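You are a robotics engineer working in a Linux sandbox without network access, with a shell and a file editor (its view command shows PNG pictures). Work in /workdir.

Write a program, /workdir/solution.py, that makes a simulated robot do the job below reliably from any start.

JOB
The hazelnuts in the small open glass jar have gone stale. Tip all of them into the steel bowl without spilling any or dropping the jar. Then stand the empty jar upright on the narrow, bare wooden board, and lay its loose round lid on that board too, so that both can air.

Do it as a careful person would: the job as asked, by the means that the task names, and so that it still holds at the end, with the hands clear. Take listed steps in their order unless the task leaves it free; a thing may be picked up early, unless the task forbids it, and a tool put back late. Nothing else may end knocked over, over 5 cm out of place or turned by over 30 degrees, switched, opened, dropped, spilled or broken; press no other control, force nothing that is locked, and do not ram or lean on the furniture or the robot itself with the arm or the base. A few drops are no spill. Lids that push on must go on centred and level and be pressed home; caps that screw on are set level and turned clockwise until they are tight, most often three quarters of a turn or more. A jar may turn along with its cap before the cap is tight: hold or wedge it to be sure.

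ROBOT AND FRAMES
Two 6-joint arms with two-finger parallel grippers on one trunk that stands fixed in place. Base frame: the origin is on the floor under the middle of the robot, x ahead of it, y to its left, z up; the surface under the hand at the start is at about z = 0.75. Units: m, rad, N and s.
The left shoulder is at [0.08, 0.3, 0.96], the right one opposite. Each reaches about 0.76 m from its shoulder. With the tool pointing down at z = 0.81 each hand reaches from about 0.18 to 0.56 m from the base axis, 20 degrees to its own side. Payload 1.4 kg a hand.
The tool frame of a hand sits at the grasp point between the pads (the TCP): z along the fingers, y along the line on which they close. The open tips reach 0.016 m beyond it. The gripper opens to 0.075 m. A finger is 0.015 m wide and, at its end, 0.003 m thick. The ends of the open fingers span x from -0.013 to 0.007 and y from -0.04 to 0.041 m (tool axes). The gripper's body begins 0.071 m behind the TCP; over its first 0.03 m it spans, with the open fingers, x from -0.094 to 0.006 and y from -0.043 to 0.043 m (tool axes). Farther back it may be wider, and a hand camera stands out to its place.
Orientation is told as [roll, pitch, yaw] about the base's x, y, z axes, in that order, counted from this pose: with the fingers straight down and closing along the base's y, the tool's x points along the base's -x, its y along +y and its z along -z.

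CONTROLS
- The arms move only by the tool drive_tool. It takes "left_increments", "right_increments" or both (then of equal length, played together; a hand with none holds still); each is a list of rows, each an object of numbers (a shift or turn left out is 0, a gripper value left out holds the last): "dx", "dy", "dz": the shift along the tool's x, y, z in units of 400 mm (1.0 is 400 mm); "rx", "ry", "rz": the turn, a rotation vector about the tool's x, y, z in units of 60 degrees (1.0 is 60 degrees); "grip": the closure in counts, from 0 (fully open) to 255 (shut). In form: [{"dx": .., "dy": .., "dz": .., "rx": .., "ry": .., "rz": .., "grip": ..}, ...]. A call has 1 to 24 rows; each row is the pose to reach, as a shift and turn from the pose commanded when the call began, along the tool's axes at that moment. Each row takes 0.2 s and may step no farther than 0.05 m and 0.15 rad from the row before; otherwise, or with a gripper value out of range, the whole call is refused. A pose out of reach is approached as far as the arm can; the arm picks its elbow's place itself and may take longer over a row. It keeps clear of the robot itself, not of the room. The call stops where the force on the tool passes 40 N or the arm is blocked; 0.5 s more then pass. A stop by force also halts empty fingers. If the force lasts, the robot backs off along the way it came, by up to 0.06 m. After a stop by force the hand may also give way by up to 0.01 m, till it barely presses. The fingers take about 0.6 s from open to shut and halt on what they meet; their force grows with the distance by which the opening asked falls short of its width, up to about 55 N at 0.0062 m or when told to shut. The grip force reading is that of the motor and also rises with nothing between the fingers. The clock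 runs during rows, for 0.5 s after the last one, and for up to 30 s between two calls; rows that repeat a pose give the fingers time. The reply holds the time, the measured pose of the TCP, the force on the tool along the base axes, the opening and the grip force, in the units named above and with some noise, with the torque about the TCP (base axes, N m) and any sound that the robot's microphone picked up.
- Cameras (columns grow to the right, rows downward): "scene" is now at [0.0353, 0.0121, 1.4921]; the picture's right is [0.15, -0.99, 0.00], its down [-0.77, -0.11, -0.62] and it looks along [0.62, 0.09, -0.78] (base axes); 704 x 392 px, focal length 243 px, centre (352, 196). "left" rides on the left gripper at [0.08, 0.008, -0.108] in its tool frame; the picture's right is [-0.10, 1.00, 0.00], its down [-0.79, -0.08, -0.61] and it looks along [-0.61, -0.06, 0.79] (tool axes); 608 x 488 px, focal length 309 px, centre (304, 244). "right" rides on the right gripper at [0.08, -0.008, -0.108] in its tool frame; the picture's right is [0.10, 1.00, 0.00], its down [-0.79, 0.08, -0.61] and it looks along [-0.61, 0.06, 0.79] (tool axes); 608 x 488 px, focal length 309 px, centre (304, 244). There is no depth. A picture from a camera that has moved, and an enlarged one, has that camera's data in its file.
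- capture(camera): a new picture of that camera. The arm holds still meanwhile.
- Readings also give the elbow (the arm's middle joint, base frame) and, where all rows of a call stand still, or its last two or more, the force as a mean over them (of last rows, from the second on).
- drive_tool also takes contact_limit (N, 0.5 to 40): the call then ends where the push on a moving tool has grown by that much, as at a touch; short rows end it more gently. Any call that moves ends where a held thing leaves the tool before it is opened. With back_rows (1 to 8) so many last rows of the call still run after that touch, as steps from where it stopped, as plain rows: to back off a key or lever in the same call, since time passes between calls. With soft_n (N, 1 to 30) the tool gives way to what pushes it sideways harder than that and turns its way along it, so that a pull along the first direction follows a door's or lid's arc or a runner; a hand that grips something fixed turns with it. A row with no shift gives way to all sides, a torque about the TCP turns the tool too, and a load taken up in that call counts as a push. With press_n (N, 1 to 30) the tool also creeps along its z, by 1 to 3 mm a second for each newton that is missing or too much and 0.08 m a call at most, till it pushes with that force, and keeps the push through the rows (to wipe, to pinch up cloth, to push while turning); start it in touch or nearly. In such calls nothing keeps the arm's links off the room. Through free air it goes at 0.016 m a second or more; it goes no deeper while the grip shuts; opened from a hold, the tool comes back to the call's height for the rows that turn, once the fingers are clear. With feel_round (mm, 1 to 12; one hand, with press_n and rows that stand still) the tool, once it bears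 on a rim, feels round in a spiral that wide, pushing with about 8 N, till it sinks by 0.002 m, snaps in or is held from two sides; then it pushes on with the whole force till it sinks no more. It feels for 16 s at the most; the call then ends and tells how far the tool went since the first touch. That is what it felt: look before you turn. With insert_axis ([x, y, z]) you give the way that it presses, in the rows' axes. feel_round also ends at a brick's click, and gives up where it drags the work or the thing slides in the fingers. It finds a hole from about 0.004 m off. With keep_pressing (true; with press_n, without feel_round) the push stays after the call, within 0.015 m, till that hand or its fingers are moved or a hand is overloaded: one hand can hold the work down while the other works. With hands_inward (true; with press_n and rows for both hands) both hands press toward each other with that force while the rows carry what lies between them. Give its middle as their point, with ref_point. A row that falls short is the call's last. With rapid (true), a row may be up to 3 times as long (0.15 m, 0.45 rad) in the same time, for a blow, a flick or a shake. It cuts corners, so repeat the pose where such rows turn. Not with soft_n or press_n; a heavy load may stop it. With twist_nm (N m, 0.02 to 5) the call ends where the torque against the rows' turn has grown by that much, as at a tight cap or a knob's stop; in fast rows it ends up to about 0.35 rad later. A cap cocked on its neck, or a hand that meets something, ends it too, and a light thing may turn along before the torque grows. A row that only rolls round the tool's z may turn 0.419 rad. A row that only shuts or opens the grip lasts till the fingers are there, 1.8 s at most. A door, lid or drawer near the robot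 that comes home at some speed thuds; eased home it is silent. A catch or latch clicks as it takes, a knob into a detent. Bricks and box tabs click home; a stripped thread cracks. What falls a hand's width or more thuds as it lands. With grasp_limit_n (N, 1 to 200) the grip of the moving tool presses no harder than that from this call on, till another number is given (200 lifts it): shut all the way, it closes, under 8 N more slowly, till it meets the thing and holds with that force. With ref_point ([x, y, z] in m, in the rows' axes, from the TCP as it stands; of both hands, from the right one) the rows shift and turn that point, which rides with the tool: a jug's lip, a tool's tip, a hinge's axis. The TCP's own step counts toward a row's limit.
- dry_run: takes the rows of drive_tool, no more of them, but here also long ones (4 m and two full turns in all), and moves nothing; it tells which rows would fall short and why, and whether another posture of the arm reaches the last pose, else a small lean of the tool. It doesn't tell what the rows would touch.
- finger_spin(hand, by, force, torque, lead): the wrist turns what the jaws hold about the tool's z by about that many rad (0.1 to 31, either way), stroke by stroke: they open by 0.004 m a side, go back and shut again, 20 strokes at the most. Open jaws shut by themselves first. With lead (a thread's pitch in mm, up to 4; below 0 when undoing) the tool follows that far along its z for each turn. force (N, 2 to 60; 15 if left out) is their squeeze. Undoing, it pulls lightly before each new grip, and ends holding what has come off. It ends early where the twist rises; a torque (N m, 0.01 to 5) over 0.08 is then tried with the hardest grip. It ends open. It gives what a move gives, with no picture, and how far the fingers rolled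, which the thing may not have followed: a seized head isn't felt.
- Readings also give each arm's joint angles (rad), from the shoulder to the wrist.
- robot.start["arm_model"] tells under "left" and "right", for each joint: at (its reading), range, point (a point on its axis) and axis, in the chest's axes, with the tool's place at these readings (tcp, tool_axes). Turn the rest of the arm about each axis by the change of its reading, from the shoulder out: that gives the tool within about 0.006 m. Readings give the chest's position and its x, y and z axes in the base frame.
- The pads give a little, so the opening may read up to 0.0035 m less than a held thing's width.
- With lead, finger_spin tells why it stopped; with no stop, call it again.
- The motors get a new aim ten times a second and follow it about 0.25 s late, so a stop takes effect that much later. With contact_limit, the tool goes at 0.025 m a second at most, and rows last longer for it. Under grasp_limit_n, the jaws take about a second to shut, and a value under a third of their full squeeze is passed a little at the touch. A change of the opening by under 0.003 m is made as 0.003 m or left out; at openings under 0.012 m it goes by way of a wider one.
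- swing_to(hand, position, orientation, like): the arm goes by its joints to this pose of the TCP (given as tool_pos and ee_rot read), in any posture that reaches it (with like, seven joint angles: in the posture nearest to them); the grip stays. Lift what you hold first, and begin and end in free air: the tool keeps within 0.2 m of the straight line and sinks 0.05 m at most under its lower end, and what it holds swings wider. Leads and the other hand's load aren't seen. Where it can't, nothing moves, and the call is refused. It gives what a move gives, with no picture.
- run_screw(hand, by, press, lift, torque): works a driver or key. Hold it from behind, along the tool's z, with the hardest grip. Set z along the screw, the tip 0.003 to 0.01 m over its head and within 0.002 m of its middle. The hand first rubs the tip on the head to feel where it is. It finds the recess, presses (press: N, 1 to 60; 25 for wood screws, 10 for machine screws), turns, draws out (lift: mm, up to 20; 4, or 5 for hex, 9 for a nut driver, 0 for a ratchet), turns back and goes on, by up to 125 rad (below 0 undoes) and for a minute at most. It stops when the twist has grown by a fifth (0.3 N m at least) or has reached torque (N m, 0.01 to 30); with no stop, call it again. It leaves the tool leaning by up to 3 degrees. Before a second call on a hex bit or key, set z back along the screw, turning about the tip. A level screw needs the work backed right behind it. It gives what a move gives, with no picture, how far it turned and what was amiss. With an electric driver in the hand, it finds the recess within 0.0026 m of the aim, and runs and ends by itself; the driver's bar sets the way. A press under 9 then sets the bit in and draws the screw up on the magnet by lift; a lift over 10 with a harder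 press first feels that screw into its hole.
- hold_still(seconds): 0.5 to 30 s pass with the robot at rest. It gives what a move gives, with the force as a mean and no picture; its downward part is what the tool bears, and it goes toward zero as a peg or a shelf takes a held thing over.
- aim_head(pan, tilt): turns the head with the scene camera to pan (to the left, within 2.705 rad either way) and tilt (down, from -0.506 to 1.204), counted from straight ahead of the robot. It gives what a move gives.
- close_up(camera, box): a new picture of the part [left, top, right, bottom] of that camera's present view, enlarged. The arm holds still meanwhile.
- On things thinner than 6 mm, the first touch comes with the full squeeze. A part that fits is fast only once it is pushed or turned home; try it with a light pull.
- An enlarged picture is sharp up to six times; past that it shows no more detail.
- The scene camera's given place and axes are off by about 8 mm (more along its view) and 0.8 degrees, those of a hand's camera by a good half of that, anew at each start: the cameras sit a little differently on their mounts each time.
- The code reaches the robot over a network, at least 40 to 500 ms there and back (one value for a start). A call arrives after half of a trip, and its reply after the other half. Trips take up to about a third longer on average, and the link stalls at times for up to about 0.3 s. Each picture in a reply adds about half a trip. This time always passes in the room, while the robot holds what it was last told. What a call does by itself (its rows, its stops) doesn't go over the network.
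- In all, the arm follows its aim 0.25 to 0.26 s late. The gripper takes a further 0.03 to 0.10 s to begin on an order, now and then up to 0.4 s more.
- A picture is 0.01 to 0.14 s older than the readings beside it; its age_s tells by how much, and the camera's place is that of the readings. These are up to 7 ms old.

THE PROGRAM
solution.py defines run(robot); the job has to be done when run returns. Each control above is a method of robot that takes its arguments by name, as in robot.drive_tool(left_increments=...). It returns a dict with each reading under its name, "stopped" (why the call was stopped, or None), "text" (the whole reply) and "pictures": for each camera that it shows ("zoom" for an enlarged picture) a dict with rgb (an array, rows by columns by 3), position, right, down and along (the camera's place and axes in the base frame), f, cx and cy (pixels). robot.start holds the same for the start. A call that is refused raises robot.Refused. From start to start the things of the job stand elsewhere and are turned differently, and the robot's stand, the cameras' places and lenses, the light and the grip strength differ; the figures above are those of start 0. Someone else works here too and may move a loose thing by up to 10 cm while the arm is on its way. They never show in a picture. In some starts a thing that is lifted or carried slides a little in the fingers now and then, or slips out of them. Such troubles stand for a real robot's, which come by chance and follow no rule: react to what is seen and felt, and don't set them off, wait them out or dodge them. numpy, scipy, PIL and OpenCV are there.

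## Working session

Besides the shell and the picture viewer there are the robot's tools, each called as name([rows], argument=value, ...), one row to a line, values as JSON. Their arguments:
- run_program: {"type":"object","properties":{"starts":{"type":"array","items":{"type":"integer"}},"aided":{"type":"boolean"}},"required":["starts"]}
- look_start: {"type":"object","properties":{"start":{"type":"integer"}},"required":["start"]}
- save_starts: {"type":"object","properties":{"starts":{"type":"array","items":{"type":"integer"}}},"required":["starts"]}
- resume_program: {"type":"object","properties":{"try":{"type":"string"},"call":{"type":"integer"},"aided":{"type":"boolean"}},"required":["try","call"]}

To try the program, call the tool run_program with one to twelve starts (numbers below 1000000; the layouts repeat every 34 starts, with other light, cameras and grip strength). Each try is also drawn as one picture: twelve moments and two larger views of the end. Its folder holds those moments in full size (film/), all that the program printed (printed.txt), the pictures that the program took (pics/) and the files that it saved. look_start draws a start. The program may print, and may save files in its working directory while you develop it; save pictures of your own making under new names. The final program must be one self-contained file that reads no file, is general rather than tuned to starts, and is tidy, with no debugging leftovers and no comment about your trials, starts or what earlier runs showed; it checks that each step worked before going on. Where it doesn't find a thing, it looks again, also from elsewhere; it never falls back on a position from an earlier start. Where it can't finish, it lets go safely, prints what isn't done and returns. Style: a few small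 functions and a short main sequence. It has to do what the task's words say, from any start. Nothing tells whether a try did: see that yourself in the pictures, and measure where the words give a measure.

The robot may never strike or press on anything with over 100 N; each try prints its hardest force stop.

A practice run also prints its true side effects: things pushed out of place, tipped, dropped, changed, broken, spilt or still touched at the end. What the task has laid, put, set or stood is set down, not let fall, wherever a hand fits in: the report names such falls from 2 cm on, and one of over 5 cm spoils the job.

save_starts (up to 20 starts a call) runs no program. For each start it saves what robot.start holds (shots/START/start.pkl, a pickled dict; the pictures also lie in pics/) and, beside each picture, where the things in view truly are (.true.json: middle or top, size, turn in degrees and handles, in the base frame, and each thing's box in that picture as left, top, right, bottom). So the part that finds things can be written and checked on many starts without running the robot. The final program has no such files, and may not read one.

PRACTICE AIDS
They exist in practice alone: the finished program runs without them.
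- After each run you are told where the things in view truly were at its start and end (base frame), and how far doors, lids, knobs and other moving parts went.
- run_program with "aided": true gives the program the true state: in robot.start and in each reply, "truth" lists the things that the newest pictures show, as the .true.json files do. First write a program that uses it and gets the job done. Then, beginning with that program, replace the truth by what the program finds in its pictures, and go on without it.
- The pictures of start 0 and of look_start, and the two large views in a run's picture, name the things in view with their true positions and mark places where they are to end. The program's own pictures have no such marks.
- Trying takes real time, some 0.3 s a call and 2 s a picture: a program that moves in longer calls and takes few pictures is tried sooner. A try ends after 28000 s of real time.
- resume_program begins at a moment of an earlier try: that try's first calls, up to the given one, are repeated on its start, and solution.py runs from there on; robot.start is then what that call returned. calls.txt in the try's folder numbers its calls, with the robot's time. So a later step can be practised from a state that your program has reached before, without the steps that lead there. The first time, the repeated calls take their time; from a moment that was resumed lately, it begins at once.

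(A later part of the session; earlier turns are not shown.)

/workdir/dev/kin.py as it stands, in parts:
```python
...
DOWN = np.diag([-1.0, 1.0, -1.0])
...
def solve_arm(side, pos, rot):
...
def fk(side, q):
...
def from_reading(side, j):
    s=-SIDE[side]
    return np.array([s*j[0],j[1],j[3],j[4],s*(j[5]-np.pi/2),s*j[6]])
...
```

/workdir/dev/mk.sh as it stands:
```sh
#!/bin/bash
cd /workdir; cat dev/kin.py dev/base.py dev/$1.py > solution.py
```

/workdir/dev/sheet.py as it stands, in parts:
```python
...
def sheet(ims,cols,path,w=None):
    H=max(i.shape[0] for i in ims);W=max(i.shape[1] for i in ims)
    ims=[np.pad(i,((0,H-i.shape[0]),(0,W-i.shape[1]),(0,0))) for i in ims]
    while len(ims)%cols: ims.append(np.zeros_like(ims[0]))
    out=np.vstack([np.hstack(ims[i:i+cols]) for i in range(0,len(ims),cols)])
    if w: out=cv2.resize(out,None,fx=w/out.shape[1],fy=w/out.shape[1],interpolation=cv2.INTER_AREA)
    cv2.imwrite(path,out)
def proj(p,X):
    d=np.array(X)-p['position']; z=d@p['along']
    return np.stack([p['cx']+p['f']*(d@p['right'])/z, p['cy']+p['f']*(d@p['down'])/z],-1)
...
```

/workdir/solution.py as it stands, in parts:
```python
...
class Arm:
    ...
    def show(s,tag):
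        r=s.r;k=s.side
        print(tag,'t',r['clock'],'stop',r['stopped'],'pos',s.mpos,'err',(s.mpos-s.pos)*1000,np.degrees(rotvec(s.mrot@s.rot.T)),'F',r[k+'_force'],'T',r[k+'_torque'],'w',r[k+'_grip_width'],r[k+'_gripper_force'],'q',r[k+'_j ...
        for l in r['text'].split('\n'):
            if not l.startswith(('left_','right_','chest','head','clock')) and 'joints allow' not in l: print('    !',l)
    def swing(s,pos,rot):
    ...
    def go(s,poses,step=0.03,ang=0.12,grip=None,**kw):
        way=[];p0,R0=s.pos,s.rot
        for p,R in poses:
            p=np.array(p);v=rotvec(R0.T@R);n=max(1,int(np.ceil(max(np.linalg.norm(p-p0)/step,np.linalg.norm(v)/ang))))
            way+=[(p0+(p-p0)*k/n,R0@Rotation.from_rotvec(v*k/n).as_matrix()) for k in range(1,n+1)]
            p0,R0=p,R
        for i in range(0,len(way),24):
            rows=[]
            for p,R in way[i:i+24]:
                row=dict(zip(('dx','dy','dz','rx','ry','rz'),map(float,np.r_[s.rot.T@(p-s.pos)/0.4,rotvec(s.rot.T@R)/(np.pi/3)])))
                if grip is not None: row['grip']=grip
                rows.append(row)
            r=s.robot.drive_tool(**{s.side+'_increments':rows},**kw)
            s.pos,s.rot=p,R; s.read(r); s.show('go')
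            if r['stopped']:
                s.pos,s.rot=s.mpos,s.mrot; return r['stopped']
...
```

View /workdir/view/b.png

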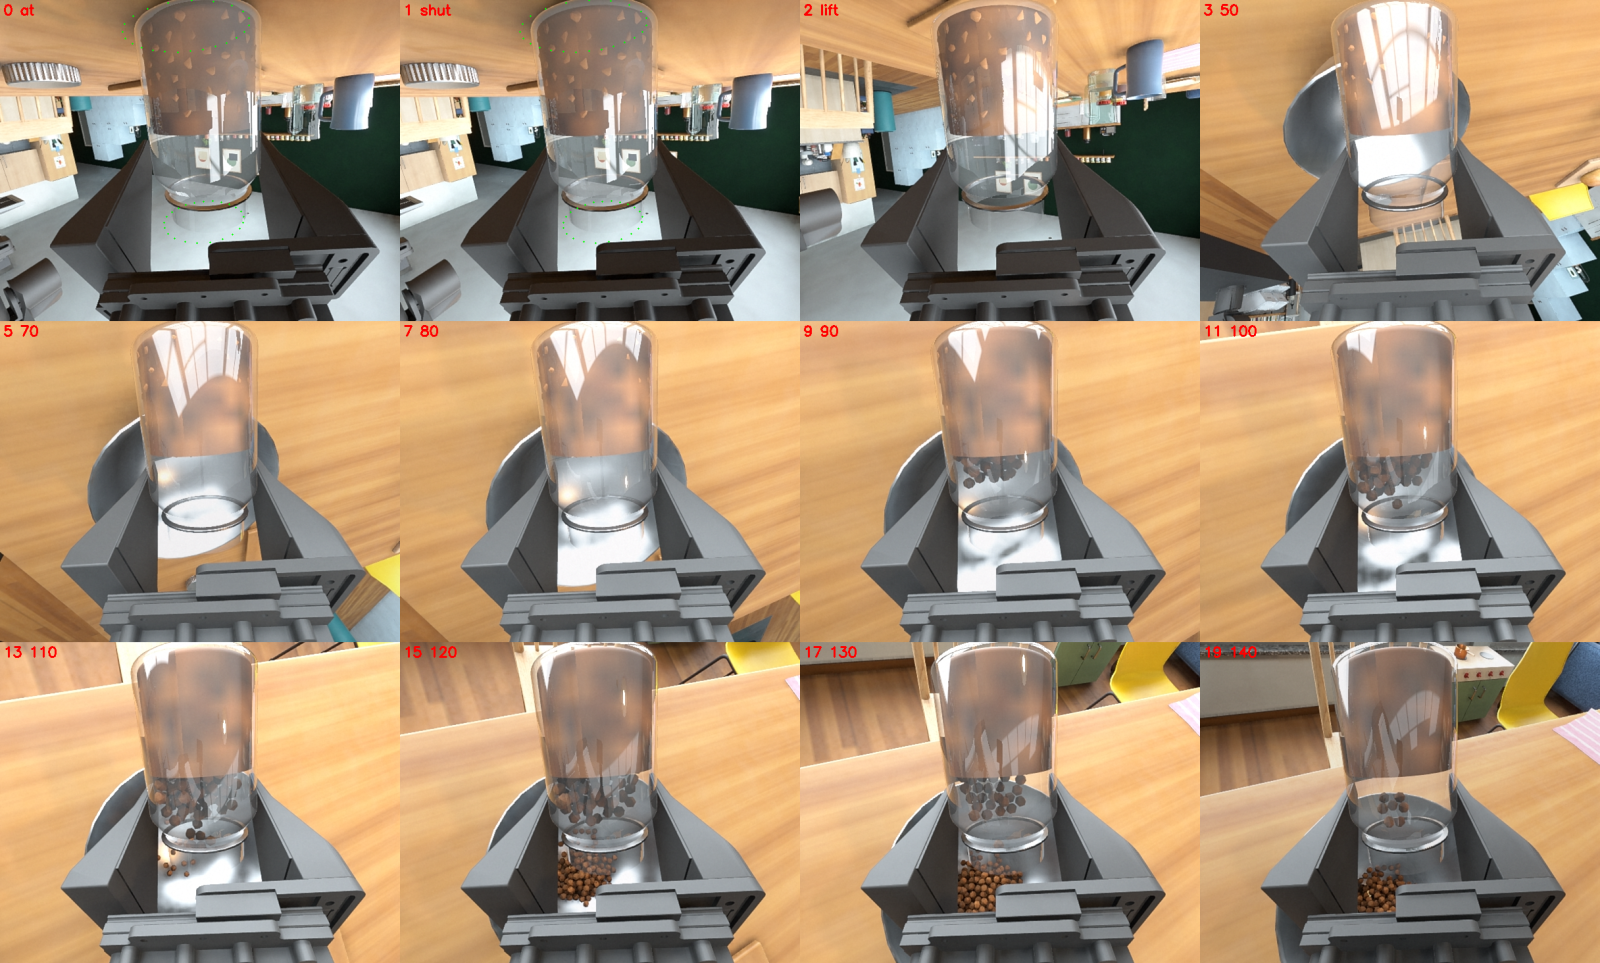

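View /workdir/view/a.png

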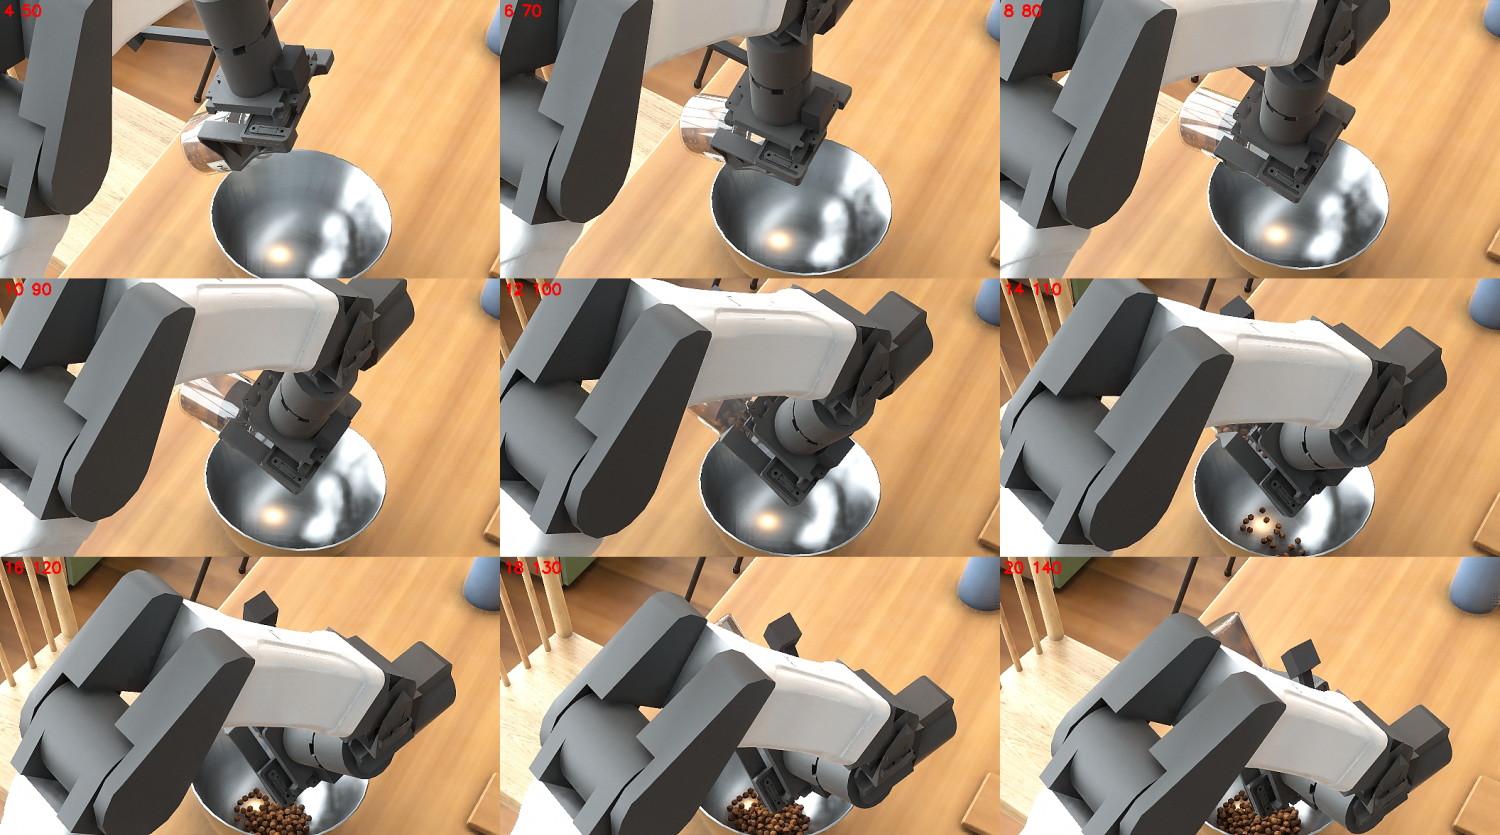

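```bash
cd /workdir; cat > dev/sag.py <<'EOF'
import sys,re,glob
sys.path.insert(0,'dev')
from kin import *
np.set_printoptions(precision=3,suppress=True,linewidth=170)
def jac(side,q):
    J=[];p0=fk(side,q)[0]
    for i in range(6):
        d=np.zeros(6);d[i]=1e-5;J.append((fk(side,q+d)[0]-p0)/1e-5)
    return np.array(J).T
for run in ('004','005'):
  for l in open(glob.glob(f'runs/{run}*/printed.txt')[0]):
    m=re.search(r'pos \[(.*?)\] err \[(.*?)\] \[(.*?)\].* w (\S+) .* q \[(.*?)\]',l)
    if not m or l.startswith('hold'): continue
    pos,err,rv=[np.array(m.group(i).split(),float) for i in (1,2,3)]
    q=from_reading('left',eval('['+m.group(5)+']'))
    p,R,_=fk('left',q)
    Rc=Rotation.from_rotvec(-np.radians(rv)).as_matrix()@R
    qc,_=solve_arm('left',p-err/1000,Rc)
    print(m.group(4),'dq',q-qc,'lever',-jac('left',q)[2],'q',q)
EOF
python3 dev/sag.py
```

```text
0.075 dq [-0.001  0.008  0.019 -0.01  -0.     0.001] lever [-0.     0.314  0.203 -0.049 -0.     0.   ] q [0.005 0.435 1.386 1.342 0.002 0.005]
0.075 dq [ 0.002  0.011 -0.009  0.001  0.002 -0.002] lever [-0.     0.428  0.41   0.198 -0.     0.   ] q [-0.525  0.068  2.32  -0.375  0.004 -0.002]
0.075 dq [ 0.001 -0.01  -0.     0.005  0.002 -0.001] lever [-0.     0.426  0.349  0.2   -0.     0.   ] q [-0.527  0.298  2.452 -0.749 -0.    -0.002]
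0.075 dq [-0.003 -0.004  0.004  0.009 -0.003 -0.003] lever [-0.     0.474  0.323  0.198  0.     0.   ] q [-0.531  0.609  2.255 -0.85  -0.003 -0.003]
0.075 dq [-0.002 -0.012  0.005 -0.006 -0.003 -0.003] lever [-0.     0.506  0.343  0.201  0.     0.   ] q [-0.529  0.667  2.115 -0.785 -0.003 -0.003]
0.075 dq [-0.002 -0.011  0.005 -0.007 -0.003 -0.003] lever [-0.     0.55   0.366  0.201  0.     0.   ] q [-0.529  0.77   1.894 -0.667 -0.003 -0.003]
0.0656 dq [-0.002 -0.012  0.003 -0.001 -0.008 -0.003] lever [-0.     0.551  0.367  0.201  0.    -0.   ] q [-0.529  0.77   1.89  -0.663 -0.007 -0.002]
0.0656 dq [ 0.001  0.038  0.031  0.058 -0.003 -0.001] lever [-0.     0.532  0.423  0.18   0.    -0.   ] q [-0.527  0.422  1.649  0.063 -0.003 -0.   ]
0.0658 dq [-0.003  0.002  0.025 -0.008 -0.06  -0.012] lever [-0.     0.463  0.24  -0.01  -0.125  0.001] q [0.192 1.    0.703 1.501 1.075 1.607]
0.0656 dq [ 0.004  0.039  0.009  0.027  0.009 -0.004] lever [-0.     0.478  0.3    0.048 -0.004 -0.008] q [-0.002  0.742  1.009  1.182  0.285  1.504]
0.0656 dq [ 0.002  0.04   0.007  0.031  0.033 -0.007] lever [-0.     0.474  0.305  0.054  0.052 -0.011] q [-0.122  0.693  1.194  1.011 -0.056  1.492]
0.0656 dq [ 0.003  0.033  0.013  0.025  0.05  -0.009] lever [-0.     0.47   0.302  0.053  0.077 -0.012] q [-0.185  0.691  1.281  0.916 -0.225  1.487]
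0.0656 dq [ 0.003  0.015  0.015  0.02   0.059 -0.007] lever [ 0.     0.467  0.299  0.052  0.102 -0.013] q [-0.244  0.691  1.318  0.867 -0.401  1.487]
0.0656 dq [ 0.004  0.004  0.016  0.022  0.072 -0.009] lever [-0.     0.462  0.291  0.045  0.123 -0.013] q [-0.298  0.705  1.325  0.853 -0.571  1.487]
0.0656 dq [ 0.005  0.005  0.016  0.014  0.074 -0.009] lever [-0.     0.458  0.28   0.036  0.141 -0.013] q [-0.346  0.744  1.326  0.833 -0.747  1.489]
0.0656 dq [ 0.003  0.003  0.017  0.011  0.082 -0.008] lever [-0.     0.454  0.267  0.026  0.155 -0.012] q [-0.391  0.789  1.326  0.815 -0.914  1.496]
0.0656 dq [ 0.003  0.007  0.018  0.001  0.076 -0.005] lever [ 0.     0.452  0.255  0.019  0.165 -0.011] q [-0.422  0.846  1.326  0.778 -1.094  1.513]
0.0656 dq [ 0.002  0.001  0.015 -0.009  0.072 -0.001] lever [-0.     0.452  0.246  0.016  0.168 -0.009] q [-0.447  0.894  1.335  0.71  -1.269  1.559]
```

```bash
cd /workdir; cat > dev/hull.py <<'EOF'
import sys,pickle,glob,cv2
sys.path.insert(0,'dev')
from kin import *
from sheet import *
S=np.array([(-0.003,s*0.039,0.008,0.010) for s in (1,-1)]+[(-0.014,s*0.043,-0.025,0.018) for s in (1,-1)]+[(-0.022,s*0.045,-0.06,0.026) for s in (1,-1)]
 +[(x,s*0.04,-0.085,0.024) for s in (1,-1) for x in (-0.02,-0.07)]+[(-0.044,0,-0.12,0.035),(-0.044,0,-0.166,0.04),(-0.085,0,-0.11,0.02),(0.08,0,-0.115,0.022),(0.04,0,-0.125,0.012),(0,0,-0.125,0.012)])
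ims=[]
for run,idx in (('004',[2,4]),('005',[4,6,12,20])):
    L=pickle.load(open(glob.glob(f'runs/{run}*/log.pkl')[0],'rb'))
    for i in idx:
        e=L[i];p=e['pic'];im=cv2.cvtColor(p['rgb'],cv2.COLOR_RGB2BGR);im=(255*(im/255)**0.6).astype(np.uint8)
        pos=np.array(e['read']['left_tool_pos']);R=Rotation.from_euler('xyz',e['read']['left_ee_rot']).as_matrix()@DOWN
        for s in S:
            X=pos+R@s[:3];u,v=proj(p,X);r=p['f']*s[3]/((X-p['position'])@p['along'])
            cv2.circle(im,(int(u),int(v)),int(r),(0,255,0),1)
        ims.append(im)
sheet(ims,2,'view/a.png')
EOF
python3 dev/hull.py
```

```text
(no output)
```

View /workdir/view/a.png

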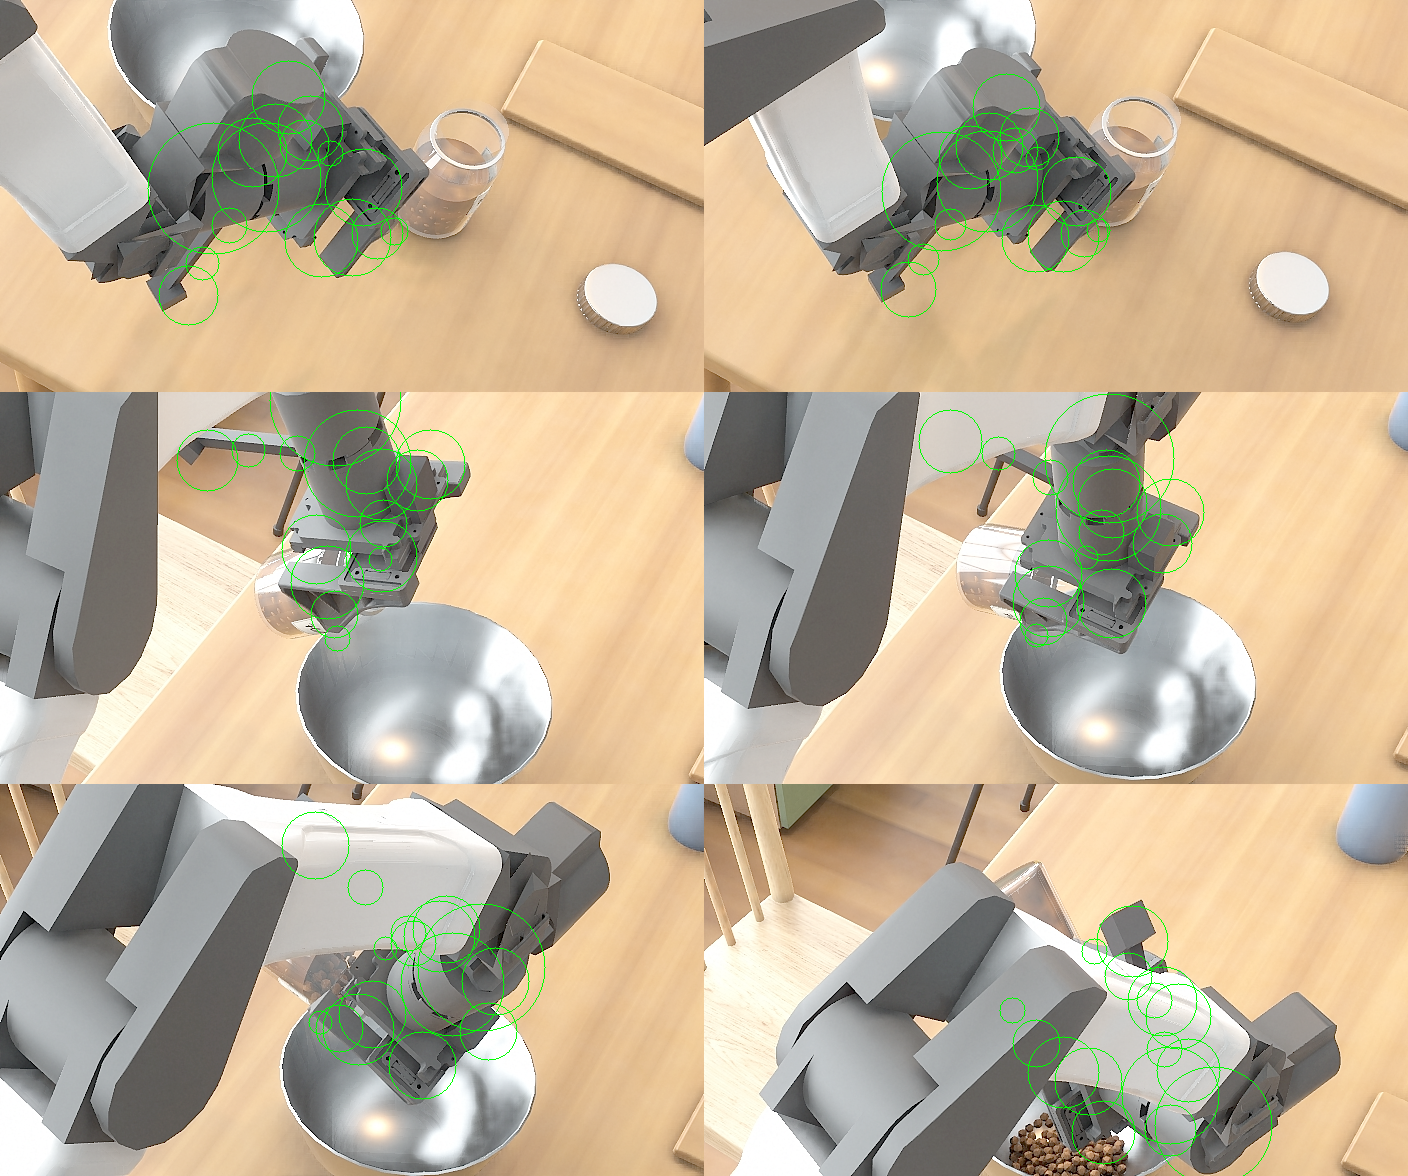

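```bash
cd /workdir; cat > dev/kin.py <<'EOF'
import numpy as np
from scipy.spatial.transform import Rotation

TABLE = 0.75
JAR_R, JAR_H, MOUTH_R = 0.034, 0.114, 0.024
BOWL_R, BOWL_H = 0.1, 0.101
X, Y, UP = np.eye(3)
DOWN = np.diag([-1.0, 1.0, -1.0])
ROOT = {'left': np.array([0.06, 0.3, 0.96]), 'right': np.array([0.06, -0.3, 0.96])}
MIRROR = {'left': np.array([-1, 1, 1, 1, -1, -1]), 'right': np.ones(6)}
SHOULDER, UPPER, FORE, SKEW, WRIST = 0.02, 0.264, 0.2522, 0.240, 0.074
HAND = np.array([0.044, 0.0, 0.1663])
LOW = np.array([-2.58, -1.536, SKEW, -1.536, -1.536, -2.059])
HIGH = np.array([2.58, 2.059, 3.054, 1.536, 1.536, 2.059])
TIPS = [(-0.003, s * 0.039, 0.008, 0.010) for s in (1, -1)]
HULL = np.array(TIPS + [(x, s * y, z, r) for s in (1, -1) for x, y, z, r in (
    (-0.012, 0.042, -0.025, 0.016), (-0.02, 0.05, -0.065, 0.024), (-0.075, 0.055, -0.082, 0.022))]
    + [(-0.075, 0, -0.09, 0.026), (-0.044, 0, -0.12, 0.035), (-0.044, 0, -0.166, 0.04),
       (0.0, 0, -0.125, 0.015), (0.04, 0, -0.122, 0.012), (0.085, 0, -0.115, 0.02)])

def turn(axis, angle):
    vec = np.asarray(axis, float) * np.asarray(angle, float)[..., None]
    return Rotation.from_rotvec(vec.reshape(-1, 3)).as_matrix().reshape(vec.shape[:-1] + (3, 3))

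def heading(angle):
    return np.stack([np.cos(angle), np.sin(angle), np.zeros_like(angle)], -1)

def attitude(yaw, dip):
    return turn(UP, yaw) @ turn(Y, np.asarray(dip) - np.pi / 2) @ DOWN

def inverse(side, pos, rot):
    wrist = pos - rot @ HAND - ROOT[side]
    swing = np.arctan2(wrist[..., 1], wrist[..., 0])
    m = turn(UP, -swing) @ rot
    pitch = np.arctan2(m[..., 0, 2], m[..., 2, 2]) % (2 * np.pi)
    out = np.hypot(wrist[..., 0], wrist[..., 1]) - SHOULDER - WRIST * np.sin(pitch)
    up = wrist[..., 2] - WRIST * np.cos(pitch)
    span = np.hypot(out, up)
    bend = np.arccos(np.clip((span ** 2 - UPPER ** 2 - FORE ** 2) / (2 * UPPER * FORE), -1, 1))
    lift = np.arctan2(out, up) - np.arctan2(FORE * np.sin(bend), UPPER + FORE * np.cos(bend))
    q = np.stack([swing, lift, bend + SKEW, pitch - lift - bend - SKEW,
                  -np.arcsin(np.clip(m[..., 1, 2], -1, 1)), np.arctan2(m[..., 1, 0], m[..., 1, 1])], -1)
    slack = np.minimum(q - LOW, HIGH - q)
    slack[..., 2] = np.minimum(HIGH[2] - q[..., 2], (UPPER + FORE - span) * 10)
    return q, slack.min(-1)

def forward(side, q):
    swing = turn(UP, q[..., 0])
    elbow = ROOT[side] + swing @ X * SHOULDER + swing @ turn(Y, q[..., 1]) @ UP * UPPER
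    knuckle = elbow + swing @ turn(Y, q[..., 1] + q[..., 2] - SKEW) @ UP * FORE
    link = swing @ turn(Y, q[..., 1:4].sum(-1))
    wrist = knuckle + link @ UP * WRIST
    rot = link @ turn(X, q[..., 4]) @ turn(UP, q[..., 5])
    return wrist + rot @ HAND, rot, np.stack([elbow, (elbow + knuckle) / 2, knuckle, wrist - link @ X * 0.06], -2)

def place(pos, rot, points):
    return pos[..., None, :] + points @ np.swapaxes(rot, -1, -2)

def clearance(side, q, obstacles, load=np.zeros((0, 4))):
    pos, rot, links = forward(side, q)
    hull = np.vstack([HULL, load])
    centres = np.concatenate([place(pos, rot, hull[:, :3]), links], -2)
    radii = np.r_[hull[:, 3], [0.042] * 4]
    gap = centres[..., 2] - TABLE
    for x, y, r, top in obstacles:
        aside = np.hypot(centres[..., 0] - x, centres[..., 1] - y) - r
        gap = np.minimum(gap, np.hypot(np.maximum(aside, 0), np.maximum(centres[..., 2] - top, 0)))
    return (gap - radii).min(-1)

def from_reading(side, j):
    return (np.delete(j, 2) - [0, 0, 0, 0, np.pi / 2, 0]) * MIRROR[side]
def to_reading(side, q):
    return np.insert(q * MIRROR[side] + [0, 0, 0, 0, np.pi / 2, 0], 2, 0.0).tolist()

def jar_hull(foot, axis):
    return np.array([[*(foot + axis * h), r] for h, r in ((0.022, 0.04), (0.07, 0.038), (0.1, 0.031))])

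def plan_pour(side, start, foot, axis, bowl, short=0.0, top_tilt=170, dbg=False):
    """foot, axis: the jar in the tool frame."""
    across = np.cross(Y, axis); across /= np.linalg.norm(across)
    upright = np.stack([across, np.cross(axis, across), axis])      # tool -> jar
    hull = np.vstack([HULL, jar_hull(foot, axis)])
    way, spin = (g.ravel() for g in np.meshgrid(*[np.radians(np.arange(0, 360, 8))] * 2))
    ahead = heading(way)
    toward = bowl[:2] - ROOT[side][:2]
    aim = np.r_[bowl[:2] - short * toward / np.linalg.norm(toward), 0]
    cost = trail = None
    for tilt in np.radians(np.arange(60, top_tilt + 1, 10)):
        tip = turn(np.cross(UP, ahead), tilt + 0 * way)
        rot = tip @ turn(UP, way + spin) @ upright
        lip = rot @ (foot + axis * JAR_H) + (tip @ ahead[..., None])[..., 0] * MOUTH_R
        pos = aim - ahead * 0.025 * np.sin(tilt) - lip * [1, 1, 0]
        centres = place(pos, rot, hull[:, :3])
        aside = np.maximum(np.linalg.norm(centres[..., :2] - bowl[:2], axis=-1) - BOWL_R, 0)
        room = (hull[:, 3] + 0.022) ** 2 - aside ** 2
        floor = np.where(room > 0, TABLE + BOWL_H + np.sqrt(np.abs(room)), TABLE + 0.04 + hull[:, 3])
        pos[:, 2] = (floor - centres[..., 2]).max(1)
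        q, slack = inverse(side, pos, rot)
        keep = slack > 0.08
        keep[keep] = clearance(side, q[keep], [(*bowl[:2], BOWL_R, TABLE + BOWL_H)]) > 0.018
        if not keep.any():
            return None
        q, drop = q[keep], (pos + lip)[keep, 2] - TABLE - BOWL_H
        own = drop * (10 if tilt > 1.6 else 1) + 0.02 / slack[keep]
        if cost is None:
            swept = start + (q - start) * np.linspace(0, 1, 8)[:, None, None]
            steep = (forward(side, swept)[1] @ axis)[..., 2].min(0) < np.cos(np.radians(66))
            cost, trail = own + 1e3 * steep + 0.2 * ((q - start) ** 2).sum(1), q[:, None]
        else:
            step = q[:, None] - trail[:, -1]
            total = cost + 4 * (step ** 2).sum(-1) + 1e3 * (np.abs(step).max(-1) > 0.4)
            cost, trail = total.min(1) + own, np.concatenate([trail[total.argmin(1)], q[:, None]], 1)
    return (trail[cost.argmin()], cost.min()) if cost.min() < 1e3 else None
EOF
cat > dev/t1.py <<'EOF'
import json,pickle,sys,time
sys.path.insert(0,'dev')
from kin import *
np.set_printoptions(precision=2,suppress=True,linewidth=170)
def things(s):
    t=json.load(open(f'shots/{s}/pics/000_scene.true.json'))['things']
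    return {x['name'].split()[-1]:x for x in t}
dip=np.radians(147)
axis=np.array([-np.cos(dip),0,-np.sin(dip)]);foot=-axis*0.065
yaws=np.radians(np.arange(0,360,3))
for s in range(34):
    T=things(s);b=np.array(T['bowl']['centre']);j=np.array(T['jar']['centre'])
    out=''
    for side in ('left','right'):
        R=attitude(yaws,dip+0*yaws)
        q,m=inverse(side,np.r_[j[:2],0.815],R);q2,m2=inverse(side,np.r_[j[:2],0.91],R);m=np.minimum(m,m2)
        c=clearance(side,q,[(*b[:2],0.1,0.851)])
        ok=(m>0.08)&(c>0.015)
        out+=f' | {side} grasps {ok.sum():3d} m={m.max():.2f}'
        res=[]
        for sg in (1,-1):
            start=np.array([np.arctan2(b[1]-ROOT[side][1],b[0]-0.06),0.9,1.2,1.04,sg*1.0,sg*1.57])
            if (forward(side,start)[1]@axis)[2]<0.9: start[5]*=-1
            for short in (0,0.015,0.03,0.045):
                t=time.time();p=plan_pour(side,start,foot,axis,b,short)
                if p: break
            if p:
                pos,rot,_=forward(side,p[0]);mouth=pos+rot@(foot+axis*JAR_H)
                out+=f' sh{short} c{p[1]:.1f}'
                if s in (0,18) and sg==1: print(p[0],(mouth[:,2]-0.851),time.time()-t)
            else: out+=' none'
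    print(s,out)
EOF
python3 dev/t1.py
```

```text
[[ 0.87  1.22  0.79 -0.08  0.08 -1.95]
 [ 0.87  1.21  0.86 -0.24  0.03 -1.81]
 [ 0.86  1.21  0.92 -0.38 -0.01 -1.66]
 [ 0.84  1.19  0.92 -0.34 -0.06 -1.45]
 [ 0.82  1.18  0.93 -0.32 -0.14 -1.24]
 [ 0.77  1.16  0.94 -0.32 -0.27 -1.04]
 [ 0.78  1.15  0.99 -0.48 -0.15 -0.87]
 [ 0.76  1.12  1.   -0.51 -0.12 -0.65]
 [ 0.74  1.08  1.07 -0.61 -0.11 -0.46]
 [ 0.72  1.05  1.16 -0.77 -0.09 -0.29]
 [ 0.7   1.03  1.25 -0.98 -0.06 -0.15]
 [ 0.7   1.05  1.31 -1.2  -0.03 -0.05]] [0.11 0.1  0.09 0.08 0.06 0.05 0.06 0.07 0.08 0.09 0.1  0.12] 0.06706833839416504
0  | left grasps   8 m=0.50 none none | right grasps  16 m=0.48 sh0.03 c9.1 sh0.03 c9.1
1  | left grasps   5 m=0.36 none none | right grasps  12 m=0.41 sh0.015 c9.5 sh0.015 c9.6
2  | left grasps  33 m=0.58 none none | right grasps  13 m=0.43 none none
3  | left grasps  10 m=0.54 none none | right grasps  14 m=0.48 sh0.045 c8.4 sh0.045 c8.4
4  | left grasps   0 m=-0.13 none none | right grasps  22 m=0.55 sh0 c9.0 sh0 c8.9
5  | left grasps   2 m=0.19 none none | right grasps  17 m=0.53 sh0 c9.0 sh0 c8.9
6  | left grasps  27 m=0.58 none none | right grasps  14 m=0.46 none none
7  | left grasps   1 m=0.16 none none | right grasps   7 m=0.27 none none
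8  | left grasps   0 m=-0.05 none none | right grasps   0 m=-0.29 sh0.015 c9.8 sh0.015 c9.7
9  | left grasps   0 m=0.03 none none | right grasps   0 m=0.07 none none
10  | left grasps   0 m=0.06 none none | right grasps   2 m=0.09 sh0.045 c8.6 sh0.045 c8.6
11  | left grasps  22 m=0.55 sh0 c8.9 sh0 c8.9 | right grasps  18 m=0.54 sh0 c9.7 sh0.015 c9.3
12  | left grasps  19 m=0.54 sh0 c8.9 sh0 c8.9 | right grasps  12 m=0.39 sh0.015 c9.8 sh0.03 c9.1
13  | left grasps   6 m=0.21 sh0 c8.8 sh0 c8.8 | right grasps  13 m=0.44 none none
14  | left grasps  23 m=0.56 none none | right grasps  16 m=0.50 sh0.03 c9.2 sh0.03 c9.2
15  | left grasps   1 m=0.16 none none | right grasps  10 m=0.35 sh0.045 c8.5 sh0.045 c8.5
16  | left grasps   2 m=0.15 none none | right grasps  14 m=0.48 sh0 c9.5 sh0 c9.5
17  | left grasps  11 m=0.55 none none | right grasps  16 m=0.53 sh0 c9.2 sh0 c9.2
18  | left grasps  22 m=0.55 none none | right grasps  13 m=0.41 none none
19  | left grasps   0 m=-0.60 none none | right grasps  20 m=0.54 none none
20  | left grasps   9 m=0.54 none none | right grasps   5 m=0.18 none none
21  | left grasps   4 m=0.33 none none | right grasps   7 m=0.26 none none
22  | left grasps   4 m=0.24 none none | right grasps  16 m=0.52 sh0 c9.6 sh0 c9.6
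23  | left grasps   0 m=-0.40 none none | right grasps   0 m=-0.27 sh0.045 c8.6 sh0.045 c8.5
24  | left grasps   3 m=0.27 none none | right grasps  11 m=0.37 sh0 c9.9 sh0.015 c9.3
25  | left grasps  15 m=0.49 sh0 c9.6 sh0 c9.7 | right grasps   9 m=0.28 none none
26  | left grasps  15 m=0.55 none none | right grasps   0 m=0.07 none none
27  | left grasps   6 m=0.40 none none | right grasps   0 m=0.01 sh0.045 c8.8 sh0.045 c8.9
28  | left grasps   0 m=-0.42 sh0 c8.8 sh0 c8.8 | right grasps  10 m=0.35 none none
29  | left grasps  26 m=0.56 sh0 c8.8 sh0 c8.8 | right grasps   8 m=0.31 none none
30  | left grasps   2 m=0.24 none none | right grasps   2 m=0.15 sh0 c9.5 sh0 c9.5
31  | left grasps   2 m=0.17 none none | right grasps  16 m=0.51 sh0.015 c9.6 sh0.015 c9.7
32  | left grasps  18 m=0.55 none none | right grasps  18 m=0.54 sh0.045 c9.0 sh0.045 c8.9
33  | left grasps  29 m=0.56 none none | right grasps   4 m=0.24 sh0.015 c9.2 sh0 c9.6
```

```bash
cd /workdir; cat > dev/base.py <<'EOF'
import pickle
np.set_printoptions(precision=4,suppress=True,linewidth=170)
STIFFNESS = np.array([80.0, 80.0, 80.0, 10.0, 10.0, 10.0])
FRICTION = np.array([0.002, 0.011, 0.008, 0.007, 0.003, 0.003])
def rotvec(R): return Rotation.from_matrix(R).as_rotvec()
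def proj(p,X):
    d=np.array(X)-p['position']; z=d@p['along']
    return np.stack([p['cx']+p['f']*(d@p['right'])/z, p['cy']+p['f']*(d@p['down'])/z],-1)
LOG=[];MOVES=[]
class Arm:
    def __init__(s,robot,side):
        s.robot,s.side=robot,side; s.read(robot.start); s.goal=s.q.copy(); s.sent=(s.pos,s.rot)
        s.weight=0.0; s.way=np.zeros(6); s.trim=np.zeros(6)
    def read(s,r):
        s.r=r; s.pos=np.array(r[s.side+'_tool_pos']); s.rot=Rotation.from_euler('xyz',r[s.side+'_ee_rot']).as_matrix()@DOWN
        s.q=from_reading(s.side,r[s.side+'_joint angles']); s.width=r[s.side+'_grip_width']
    def show(s,tag):
        r=s.r;k=s.side;p,R,_=forward(k,s.goal)
        print(tag,'t',r['clock'],'stop',r['stopped'],'pos',s.pos,'err',((s.pos-p)*1000).round(1),'dq',(s.q-s.goal).round(3),'F',r[k+'_force'],'w',r[k+'_grip_width'],r[k+'_gripper_force'])
        for l in r['text'].split('\n'):
            if not l.startswith(('left_','right_','chest','head','clock')) and 'joints allow' not in l: print('    !',l)
    def lever(s,q):
        return (forward(s.side,q)[0][2]-forward(s.side,q+1e-4*np.eye(6))[0][:,2])/1e-4
    def aim(s,q):
        moved=np.abs(q-s.goal)>4e-4
        s.way=np.where(moved,np.sign(q-s.goal),s.way); s.goal=q
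        s.cmd=np.clip(q-s.weight*s.lever(q)/STIFFNESS+FRICTION*s.way+s.trim,LOW+0.01,HIGH-0.01)
        return forward(s.side,s.cmd)[:2]
    def swing(s,q):
        pos,rot=s.sent=s.aim(q)
        r=s.robot.swing_to(hand=s.side,position=pos.tolist(),orientation=Rotation.from_matrix(rot@DOWN).as_euler('xyz').tolist(),like=to_reading(s.side,q))
        s.read(r); s.show('swing')
    def follow(s,path,step=0.03,ang=0.1,grip=None,**kw):
        qs=[];q0=s.goal
        for q in path:
            p,R,_=forward(s.side,np.linspace(q0,q,9))
            far=np.linalg.norm(np.diff(p,axis=0),axis=1).max()*8
            tw=np.linalg.norm(rotvec(np.swapaxes(R[:-1],1,2)@R[1:]),axis=1).max()*8
            n=max(1,int(np.ceil(max(far/step,tw/ang))))
            qs+=list(np.linspace(q0,q,n+1)[1:]);q0=q
        for i in range(0,len(qs),24):
            rows=[];p0,R0=s.sent
            for q in qs[i:i+24]:
                p,R=s.sent=s.aim(q)
                row=dict(zip(('dx','dy','dz','rx','ry','rz'),np.r_[R0.T@(p-p0)/0.4,rotvec(R0.T@R)/(np.pi/3)].tolist()))
                if grip is not None: row['grip']=grip
                rows.append(row)
            r=s.robot.drive_tool(**{s.side+'_increments':rows},**kw)
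            s.read(r); s.show('go')
            MOVES.append(dict(side=s.side,cmd=s.cmd,q=s.q,way=s.way.copy(),weight=s.weight,stop=r['stopped']))
            if r['stopped']:
                s.sent=(s.pos,s.rot);s.goal=s.q.copy(); return r['stopped']
    def line(s,pos,rot=None,**kw):
        p0,R0,_=forward(s.side,s.goal)
        rot=R0 if rot is None else rot
        t=np.linspace(0,1,int(np.linalg.norm(pos-p0)/0.03)+2)[1:]
        q,m=inverse(s.side,p0+(pos-p0)*t[:,None],R0@turn(rotvec(R0.T@rot),t))
        return s.follow(q,**kw)
    def settle(s):
        e=s.goal-s.q
        s.trim=s.trim+e; s.way=np.where(np.abs(e)>0.002,np.sign(e),s.way)
        s.follow([s.goal])
    def grip(s,g,**kw): return s.follow([s.goal],grip=g,**kw)
def truth(r):
    return {x['name'].split()[-1]:x for x in r['truth']}
def snap(robot,tag,cam,X=None,zoom=3,arm=None):
    if X is None: r=robot.capture(camera=cam);p=r['pictures'][cam]
    else:
        u,v=proj(SCENE[0],X);w,h=352/zoom,196/zoom
        u=np.clip(u,w,704-w);v=np.clip(v,h,392-h)
        r=robot.close_up(camera=cam,box=[int(u-w),int(v-h),int(u+w),int(v+h)]);p=r['pictures']['zoom']
    LOG.append(dict(tag=tag,cam=cam,pic=p,truth=r.get('truth'),read={k:v for k,v in arm.r.items() if k not in('pictures','truth')} if arm else None))
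    return r
SCENE=[None]
def save(): pickle.dump(LOG,open('log.pkl','wb')); pickle.dump(MOVES,open('moves.pkl','wb'))
EOF
cat > dev/e3.py <<'EOF'
def run(robot):
    T=truth(robot.start);SCENE[0]=robot.start['pictures']['scene']
    L,R=Arm(robot,'left'),Arm(robot,'right')
    j=np.array(T['jar']['centre']);b=np.array(T['bowl']['centre'])
    for A in (R,L):
        A.line(A.pos+UP*0.07)
        q=np.array([1.2*(1 if A is L else -1),-0.45,1.9,1.0,0,0]);A.follow([q],step=0.04,ang=0.12)
    snap(robot,'park','scene',arm=L)
    dip=np.radians(147);yaws=np.radians(np.arange(0,360,3))
    G=attitude(yaws,dip+0*yaws)
    q,m=inverse('left',np.r_[j[:2],0.815],G);q2,m2=inverse('left',np.r_[j[:2],0.93],G);m=np.minimum(m,m2)
    c=clearance('left',q,[(*b[:2],0.1,0.851)])
    i=np.argmax(np.where(c>0.015,m,-1));print(np.degrees(yaws[i]),q[i],m[i]);G=G[i]
    L.follow([inverse('left',np.r_[j[:2],0.99],G)[0]],step=0.04,ang=0.12)
    for z in (0.96,0.92,0.89):
        L.line(np.r_[j[:2],z],G);L.settle()
        snap(robot,'z%.2f'%z,'left',arm=L)
    snap(robot,'z','scene',L.pos,3,L)
    save()
EOF
dev/mk.sh e3
```

```text
(no output)
```

run_program(starts=[11], aided=true)

```text
start 11: the program ran to its end; ended at 22 s after 17 calls; force stops 0; side effects: none; picture: runs/006_start11/film.png
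truly, at the start (base frame, m): hazelnuts jar middle [0.371, 0.025, 0.807], turned -165.0 degrees; mixing bowl middle [0.687, 0.061, 0.801], turned -28.0 degrees; serving board middle [0.506, -0.201, 0.756], turned -90.0 degrees; lid middle [0.264, -0.052, 0.757], turned 135.0 degrees
truly, at the end (base frame, m): hazelnuts jar middle [0.371, 0.025, 0.807], turned -165.0 degrees; mixing bowl middle [0.687, 0.061, 0.801], turned -28.0 degrees; serving board middle [0.506, -0.201, 0.756], turned -90.0 degrees; lid middle [0.264, -0.052, 0.757], turned 135.0 degrees
go t 1.2 stop None pos [ 0.3961 -0.3014  0.9535] err [-2.5 -0.6 -1.3] dq [-0.002 -0.003  0.01  -0.     0.     0.   ] F [1.1, 0.1, -2.7] w 0.0749 0.1
go t 4.2 stop None pos [ 0.1545 -0.5408  1.0762] err [0.1 2.  2.6] dq [ 0.001 -0.011 -0.001  0.004 -0.004  0.002] F [0.5, -3.7, 4.6] w 0.0749 0.0
go t 5.4 stop None pos [0.3992 0.3014 0.9548] err [ 1.   0.7 -1. ] dq [ 0.001  0.012 -0.012  0.008 -0.    -0.001] F [-0.8, -0.6, -2.4] w 0.0749 0.0
go t 8.3 stop None pos [0.1563 0.5412 1.0741] err [ 1.9 -1.6  0.5] dq [-0.015 -0.007  0.004 -0.002 -0.009 -0.007] F [0.5, 0.4, 2.1] w 0.0749 0.0
210.00000000000003 [-1.1273  0.9068  1.702   0.6553 -0.9899  1.4245] 0.5460814662776201
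go t 13.8 stop None pos [0.4242 0.26   1.0117] err [-1.1 -0.7 -2.2] dq [-0.001  0.     0.005 -0.002  0.008 -0.003] F [-5.2, 5.6, -2.1] w 0.0749 0.1
go t 16.2 stop None pos [0.3695 0.0241 0.9887] err [-1.5 -0.9 -1.3] dq [-0.004  0.005 -0.007  0.01   0.008 -0.007] F [1.5, 2.6, 1.0] w 0.0749 0.1
go t 17.1 stop None pos [0.3698 0.0249 0.9579] err [-1.2 -0.1 -2.1] dq [-0.002  0.001  0.002  0.002  0.008 -0.005] F [-0.3, -0.1, 1.9] w 0.0749 0.1
go t 17.9 stop None pos [0.3707 0.0248 0.9584] err [-0.3 -0.2 -1.6] dq [-0.002  0.001  0.006 -0.005  0.001  0.004] F [-0.8, 1.9, 1.4] w 0.0749 0.1
go t 18.9 stop None pos [0.3699 0.0249 0.9187] err [-1.1 -0.1 -1.3] dq [-0.002 -0.004  0.011 -0.012  0.002  0.002] F [-0.4, 0.8, 2.0] w 0.0749 0.0
go t 19.7 stop None pos [0.3711 0.0241 0.9213] err [ 0.1 -0.9  1.3] dq [ 0.    -0.004 -0.001 -0.001  0.002  0.009] F [-1.8, 4.7, 0.1] w 0.0749 0.1
go t 20.7 stop None pos [0.3718 0.0228 0.8912] err [ 0.8 -2.2  1.2] dq [ 0.     0.003 -0.01   0.003  0.001  0.011] F [-1.2, -0.2, 2.3] w 0.0749 0.0
go t 21.5 stop None pos [0.3706 0.026  0.8896] err [-0.4  1.  -0.4] dq [ 0.    -0.002  0.006 -0.002  0.001 -0.   ] F [-0.1, -3.5, -1.2] w 0.0749 0.0
```

```bash
cd /workdir; python3 dev/sheet.py 006 3 1800
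```

```text
(no output)
```

View /workdir/view/a.png

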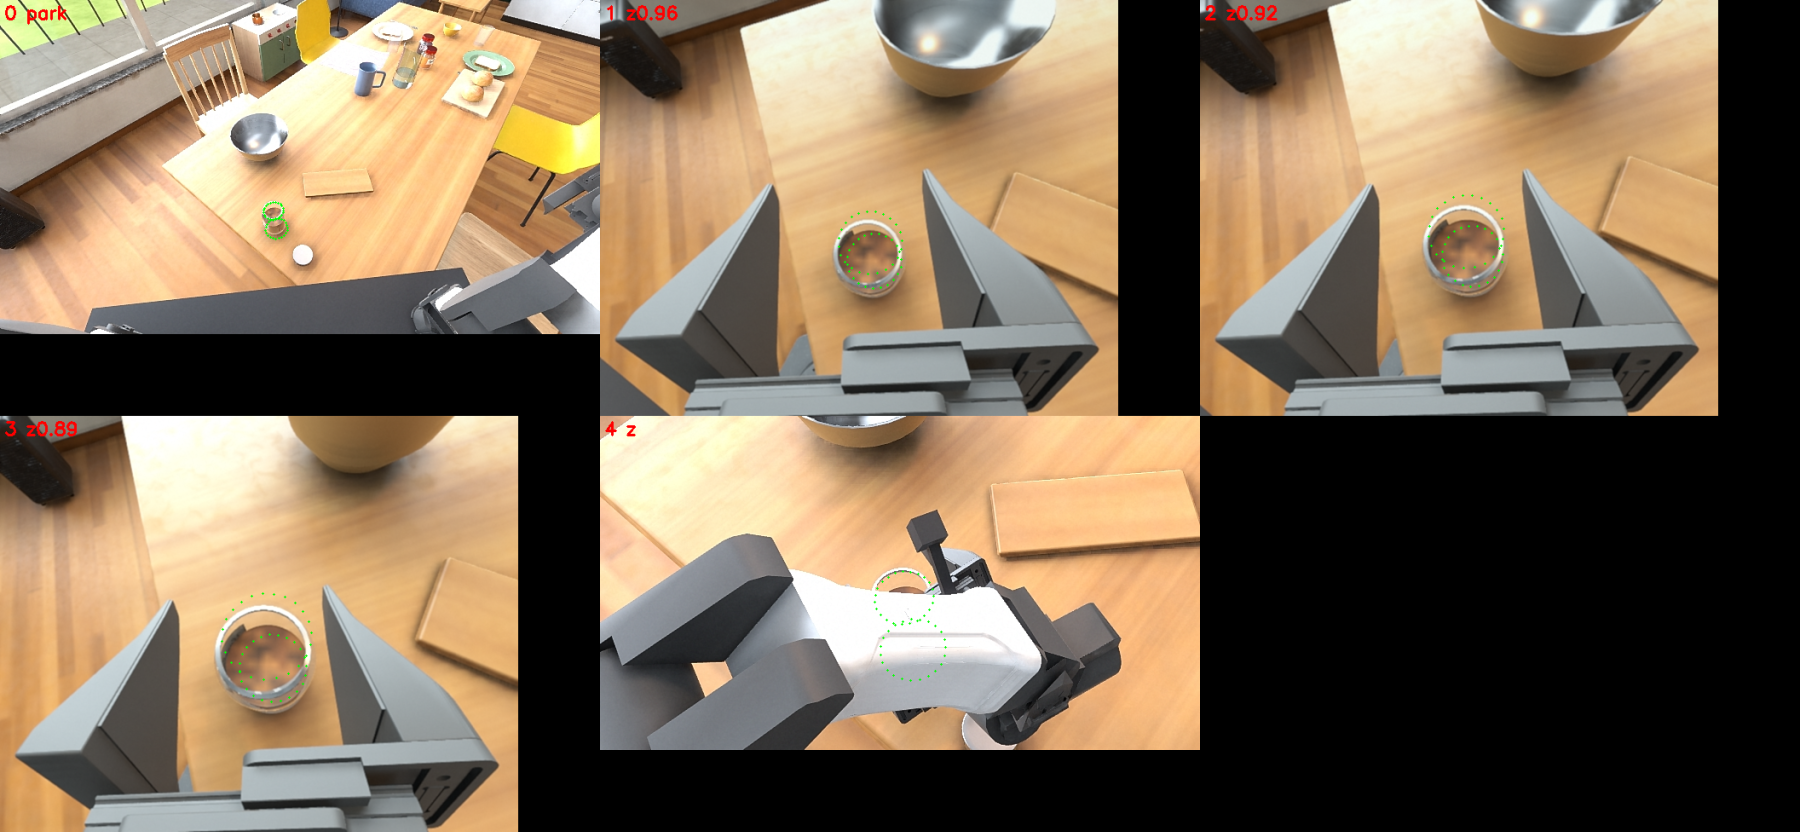

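```bash
cd /workdir; cat > dev/e4.py <<'EOF'
def run(robot):
    SCENE[0]=robot.capture(camera='scene')['pictures']['scene']
    L=Arm(robot,'left')
    j=np.array([0.371, 0.025, 0.807]);b=np.array([0.687, 0.061, 0.801])
    dip=np.radians(147);G=attitude(np.radians(210),dip)
    g=np.r_[j[:2],0.815]+G[:,1]*0.004
    L.line(g+UP*0.075,G);L.settle();snap(robot,'hover','left',arm=L)
    L.line(g,G,step=0.012);snap(robot,'down','left',arm=L)
    L.grip(255);snap(robot,'shut','left',arm=L)
    axis=G.T@UP;foot=-axis*0.065
    L.weight=3.7
    L.line(g+UP*0.14,G);snap(robot,'lift','left',arm=L)
    path,c=plan_pour('left',L.goal,foot,axis,b);print(path)
    print([clearance('left',q,[(*b[:2],0.1,0.851)],jar_hull(foot,axis)).round(3) for q in np.linspace(L.goal,path[0],10)])
    L.follow(path[:1]);snap(robot,'60','left',arm=L);snap(robot,'60','scene',b+UP*0.1,3,L)
    for k in range(1,12):
        L.follow([path[k]],ang=0.04)
        r=robot.hold_still(seconds=0.7)
        if k>=3:
            r=snap(robot,str(60+10*k),'left',arm=L);print(truth(r).get('jar'))
        if k in (5,8,11): snap(robot,str(60+10*k),'scene',b+UP*0.1,3,L)
    L.follow(path[::-1]);snap(robot,'back','left',arm=L);snap(robot,'back','scene',b+UP*0.1,3,L)
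    save()
EOF
dev/mk.sh e4
```

```text
(no output)
```

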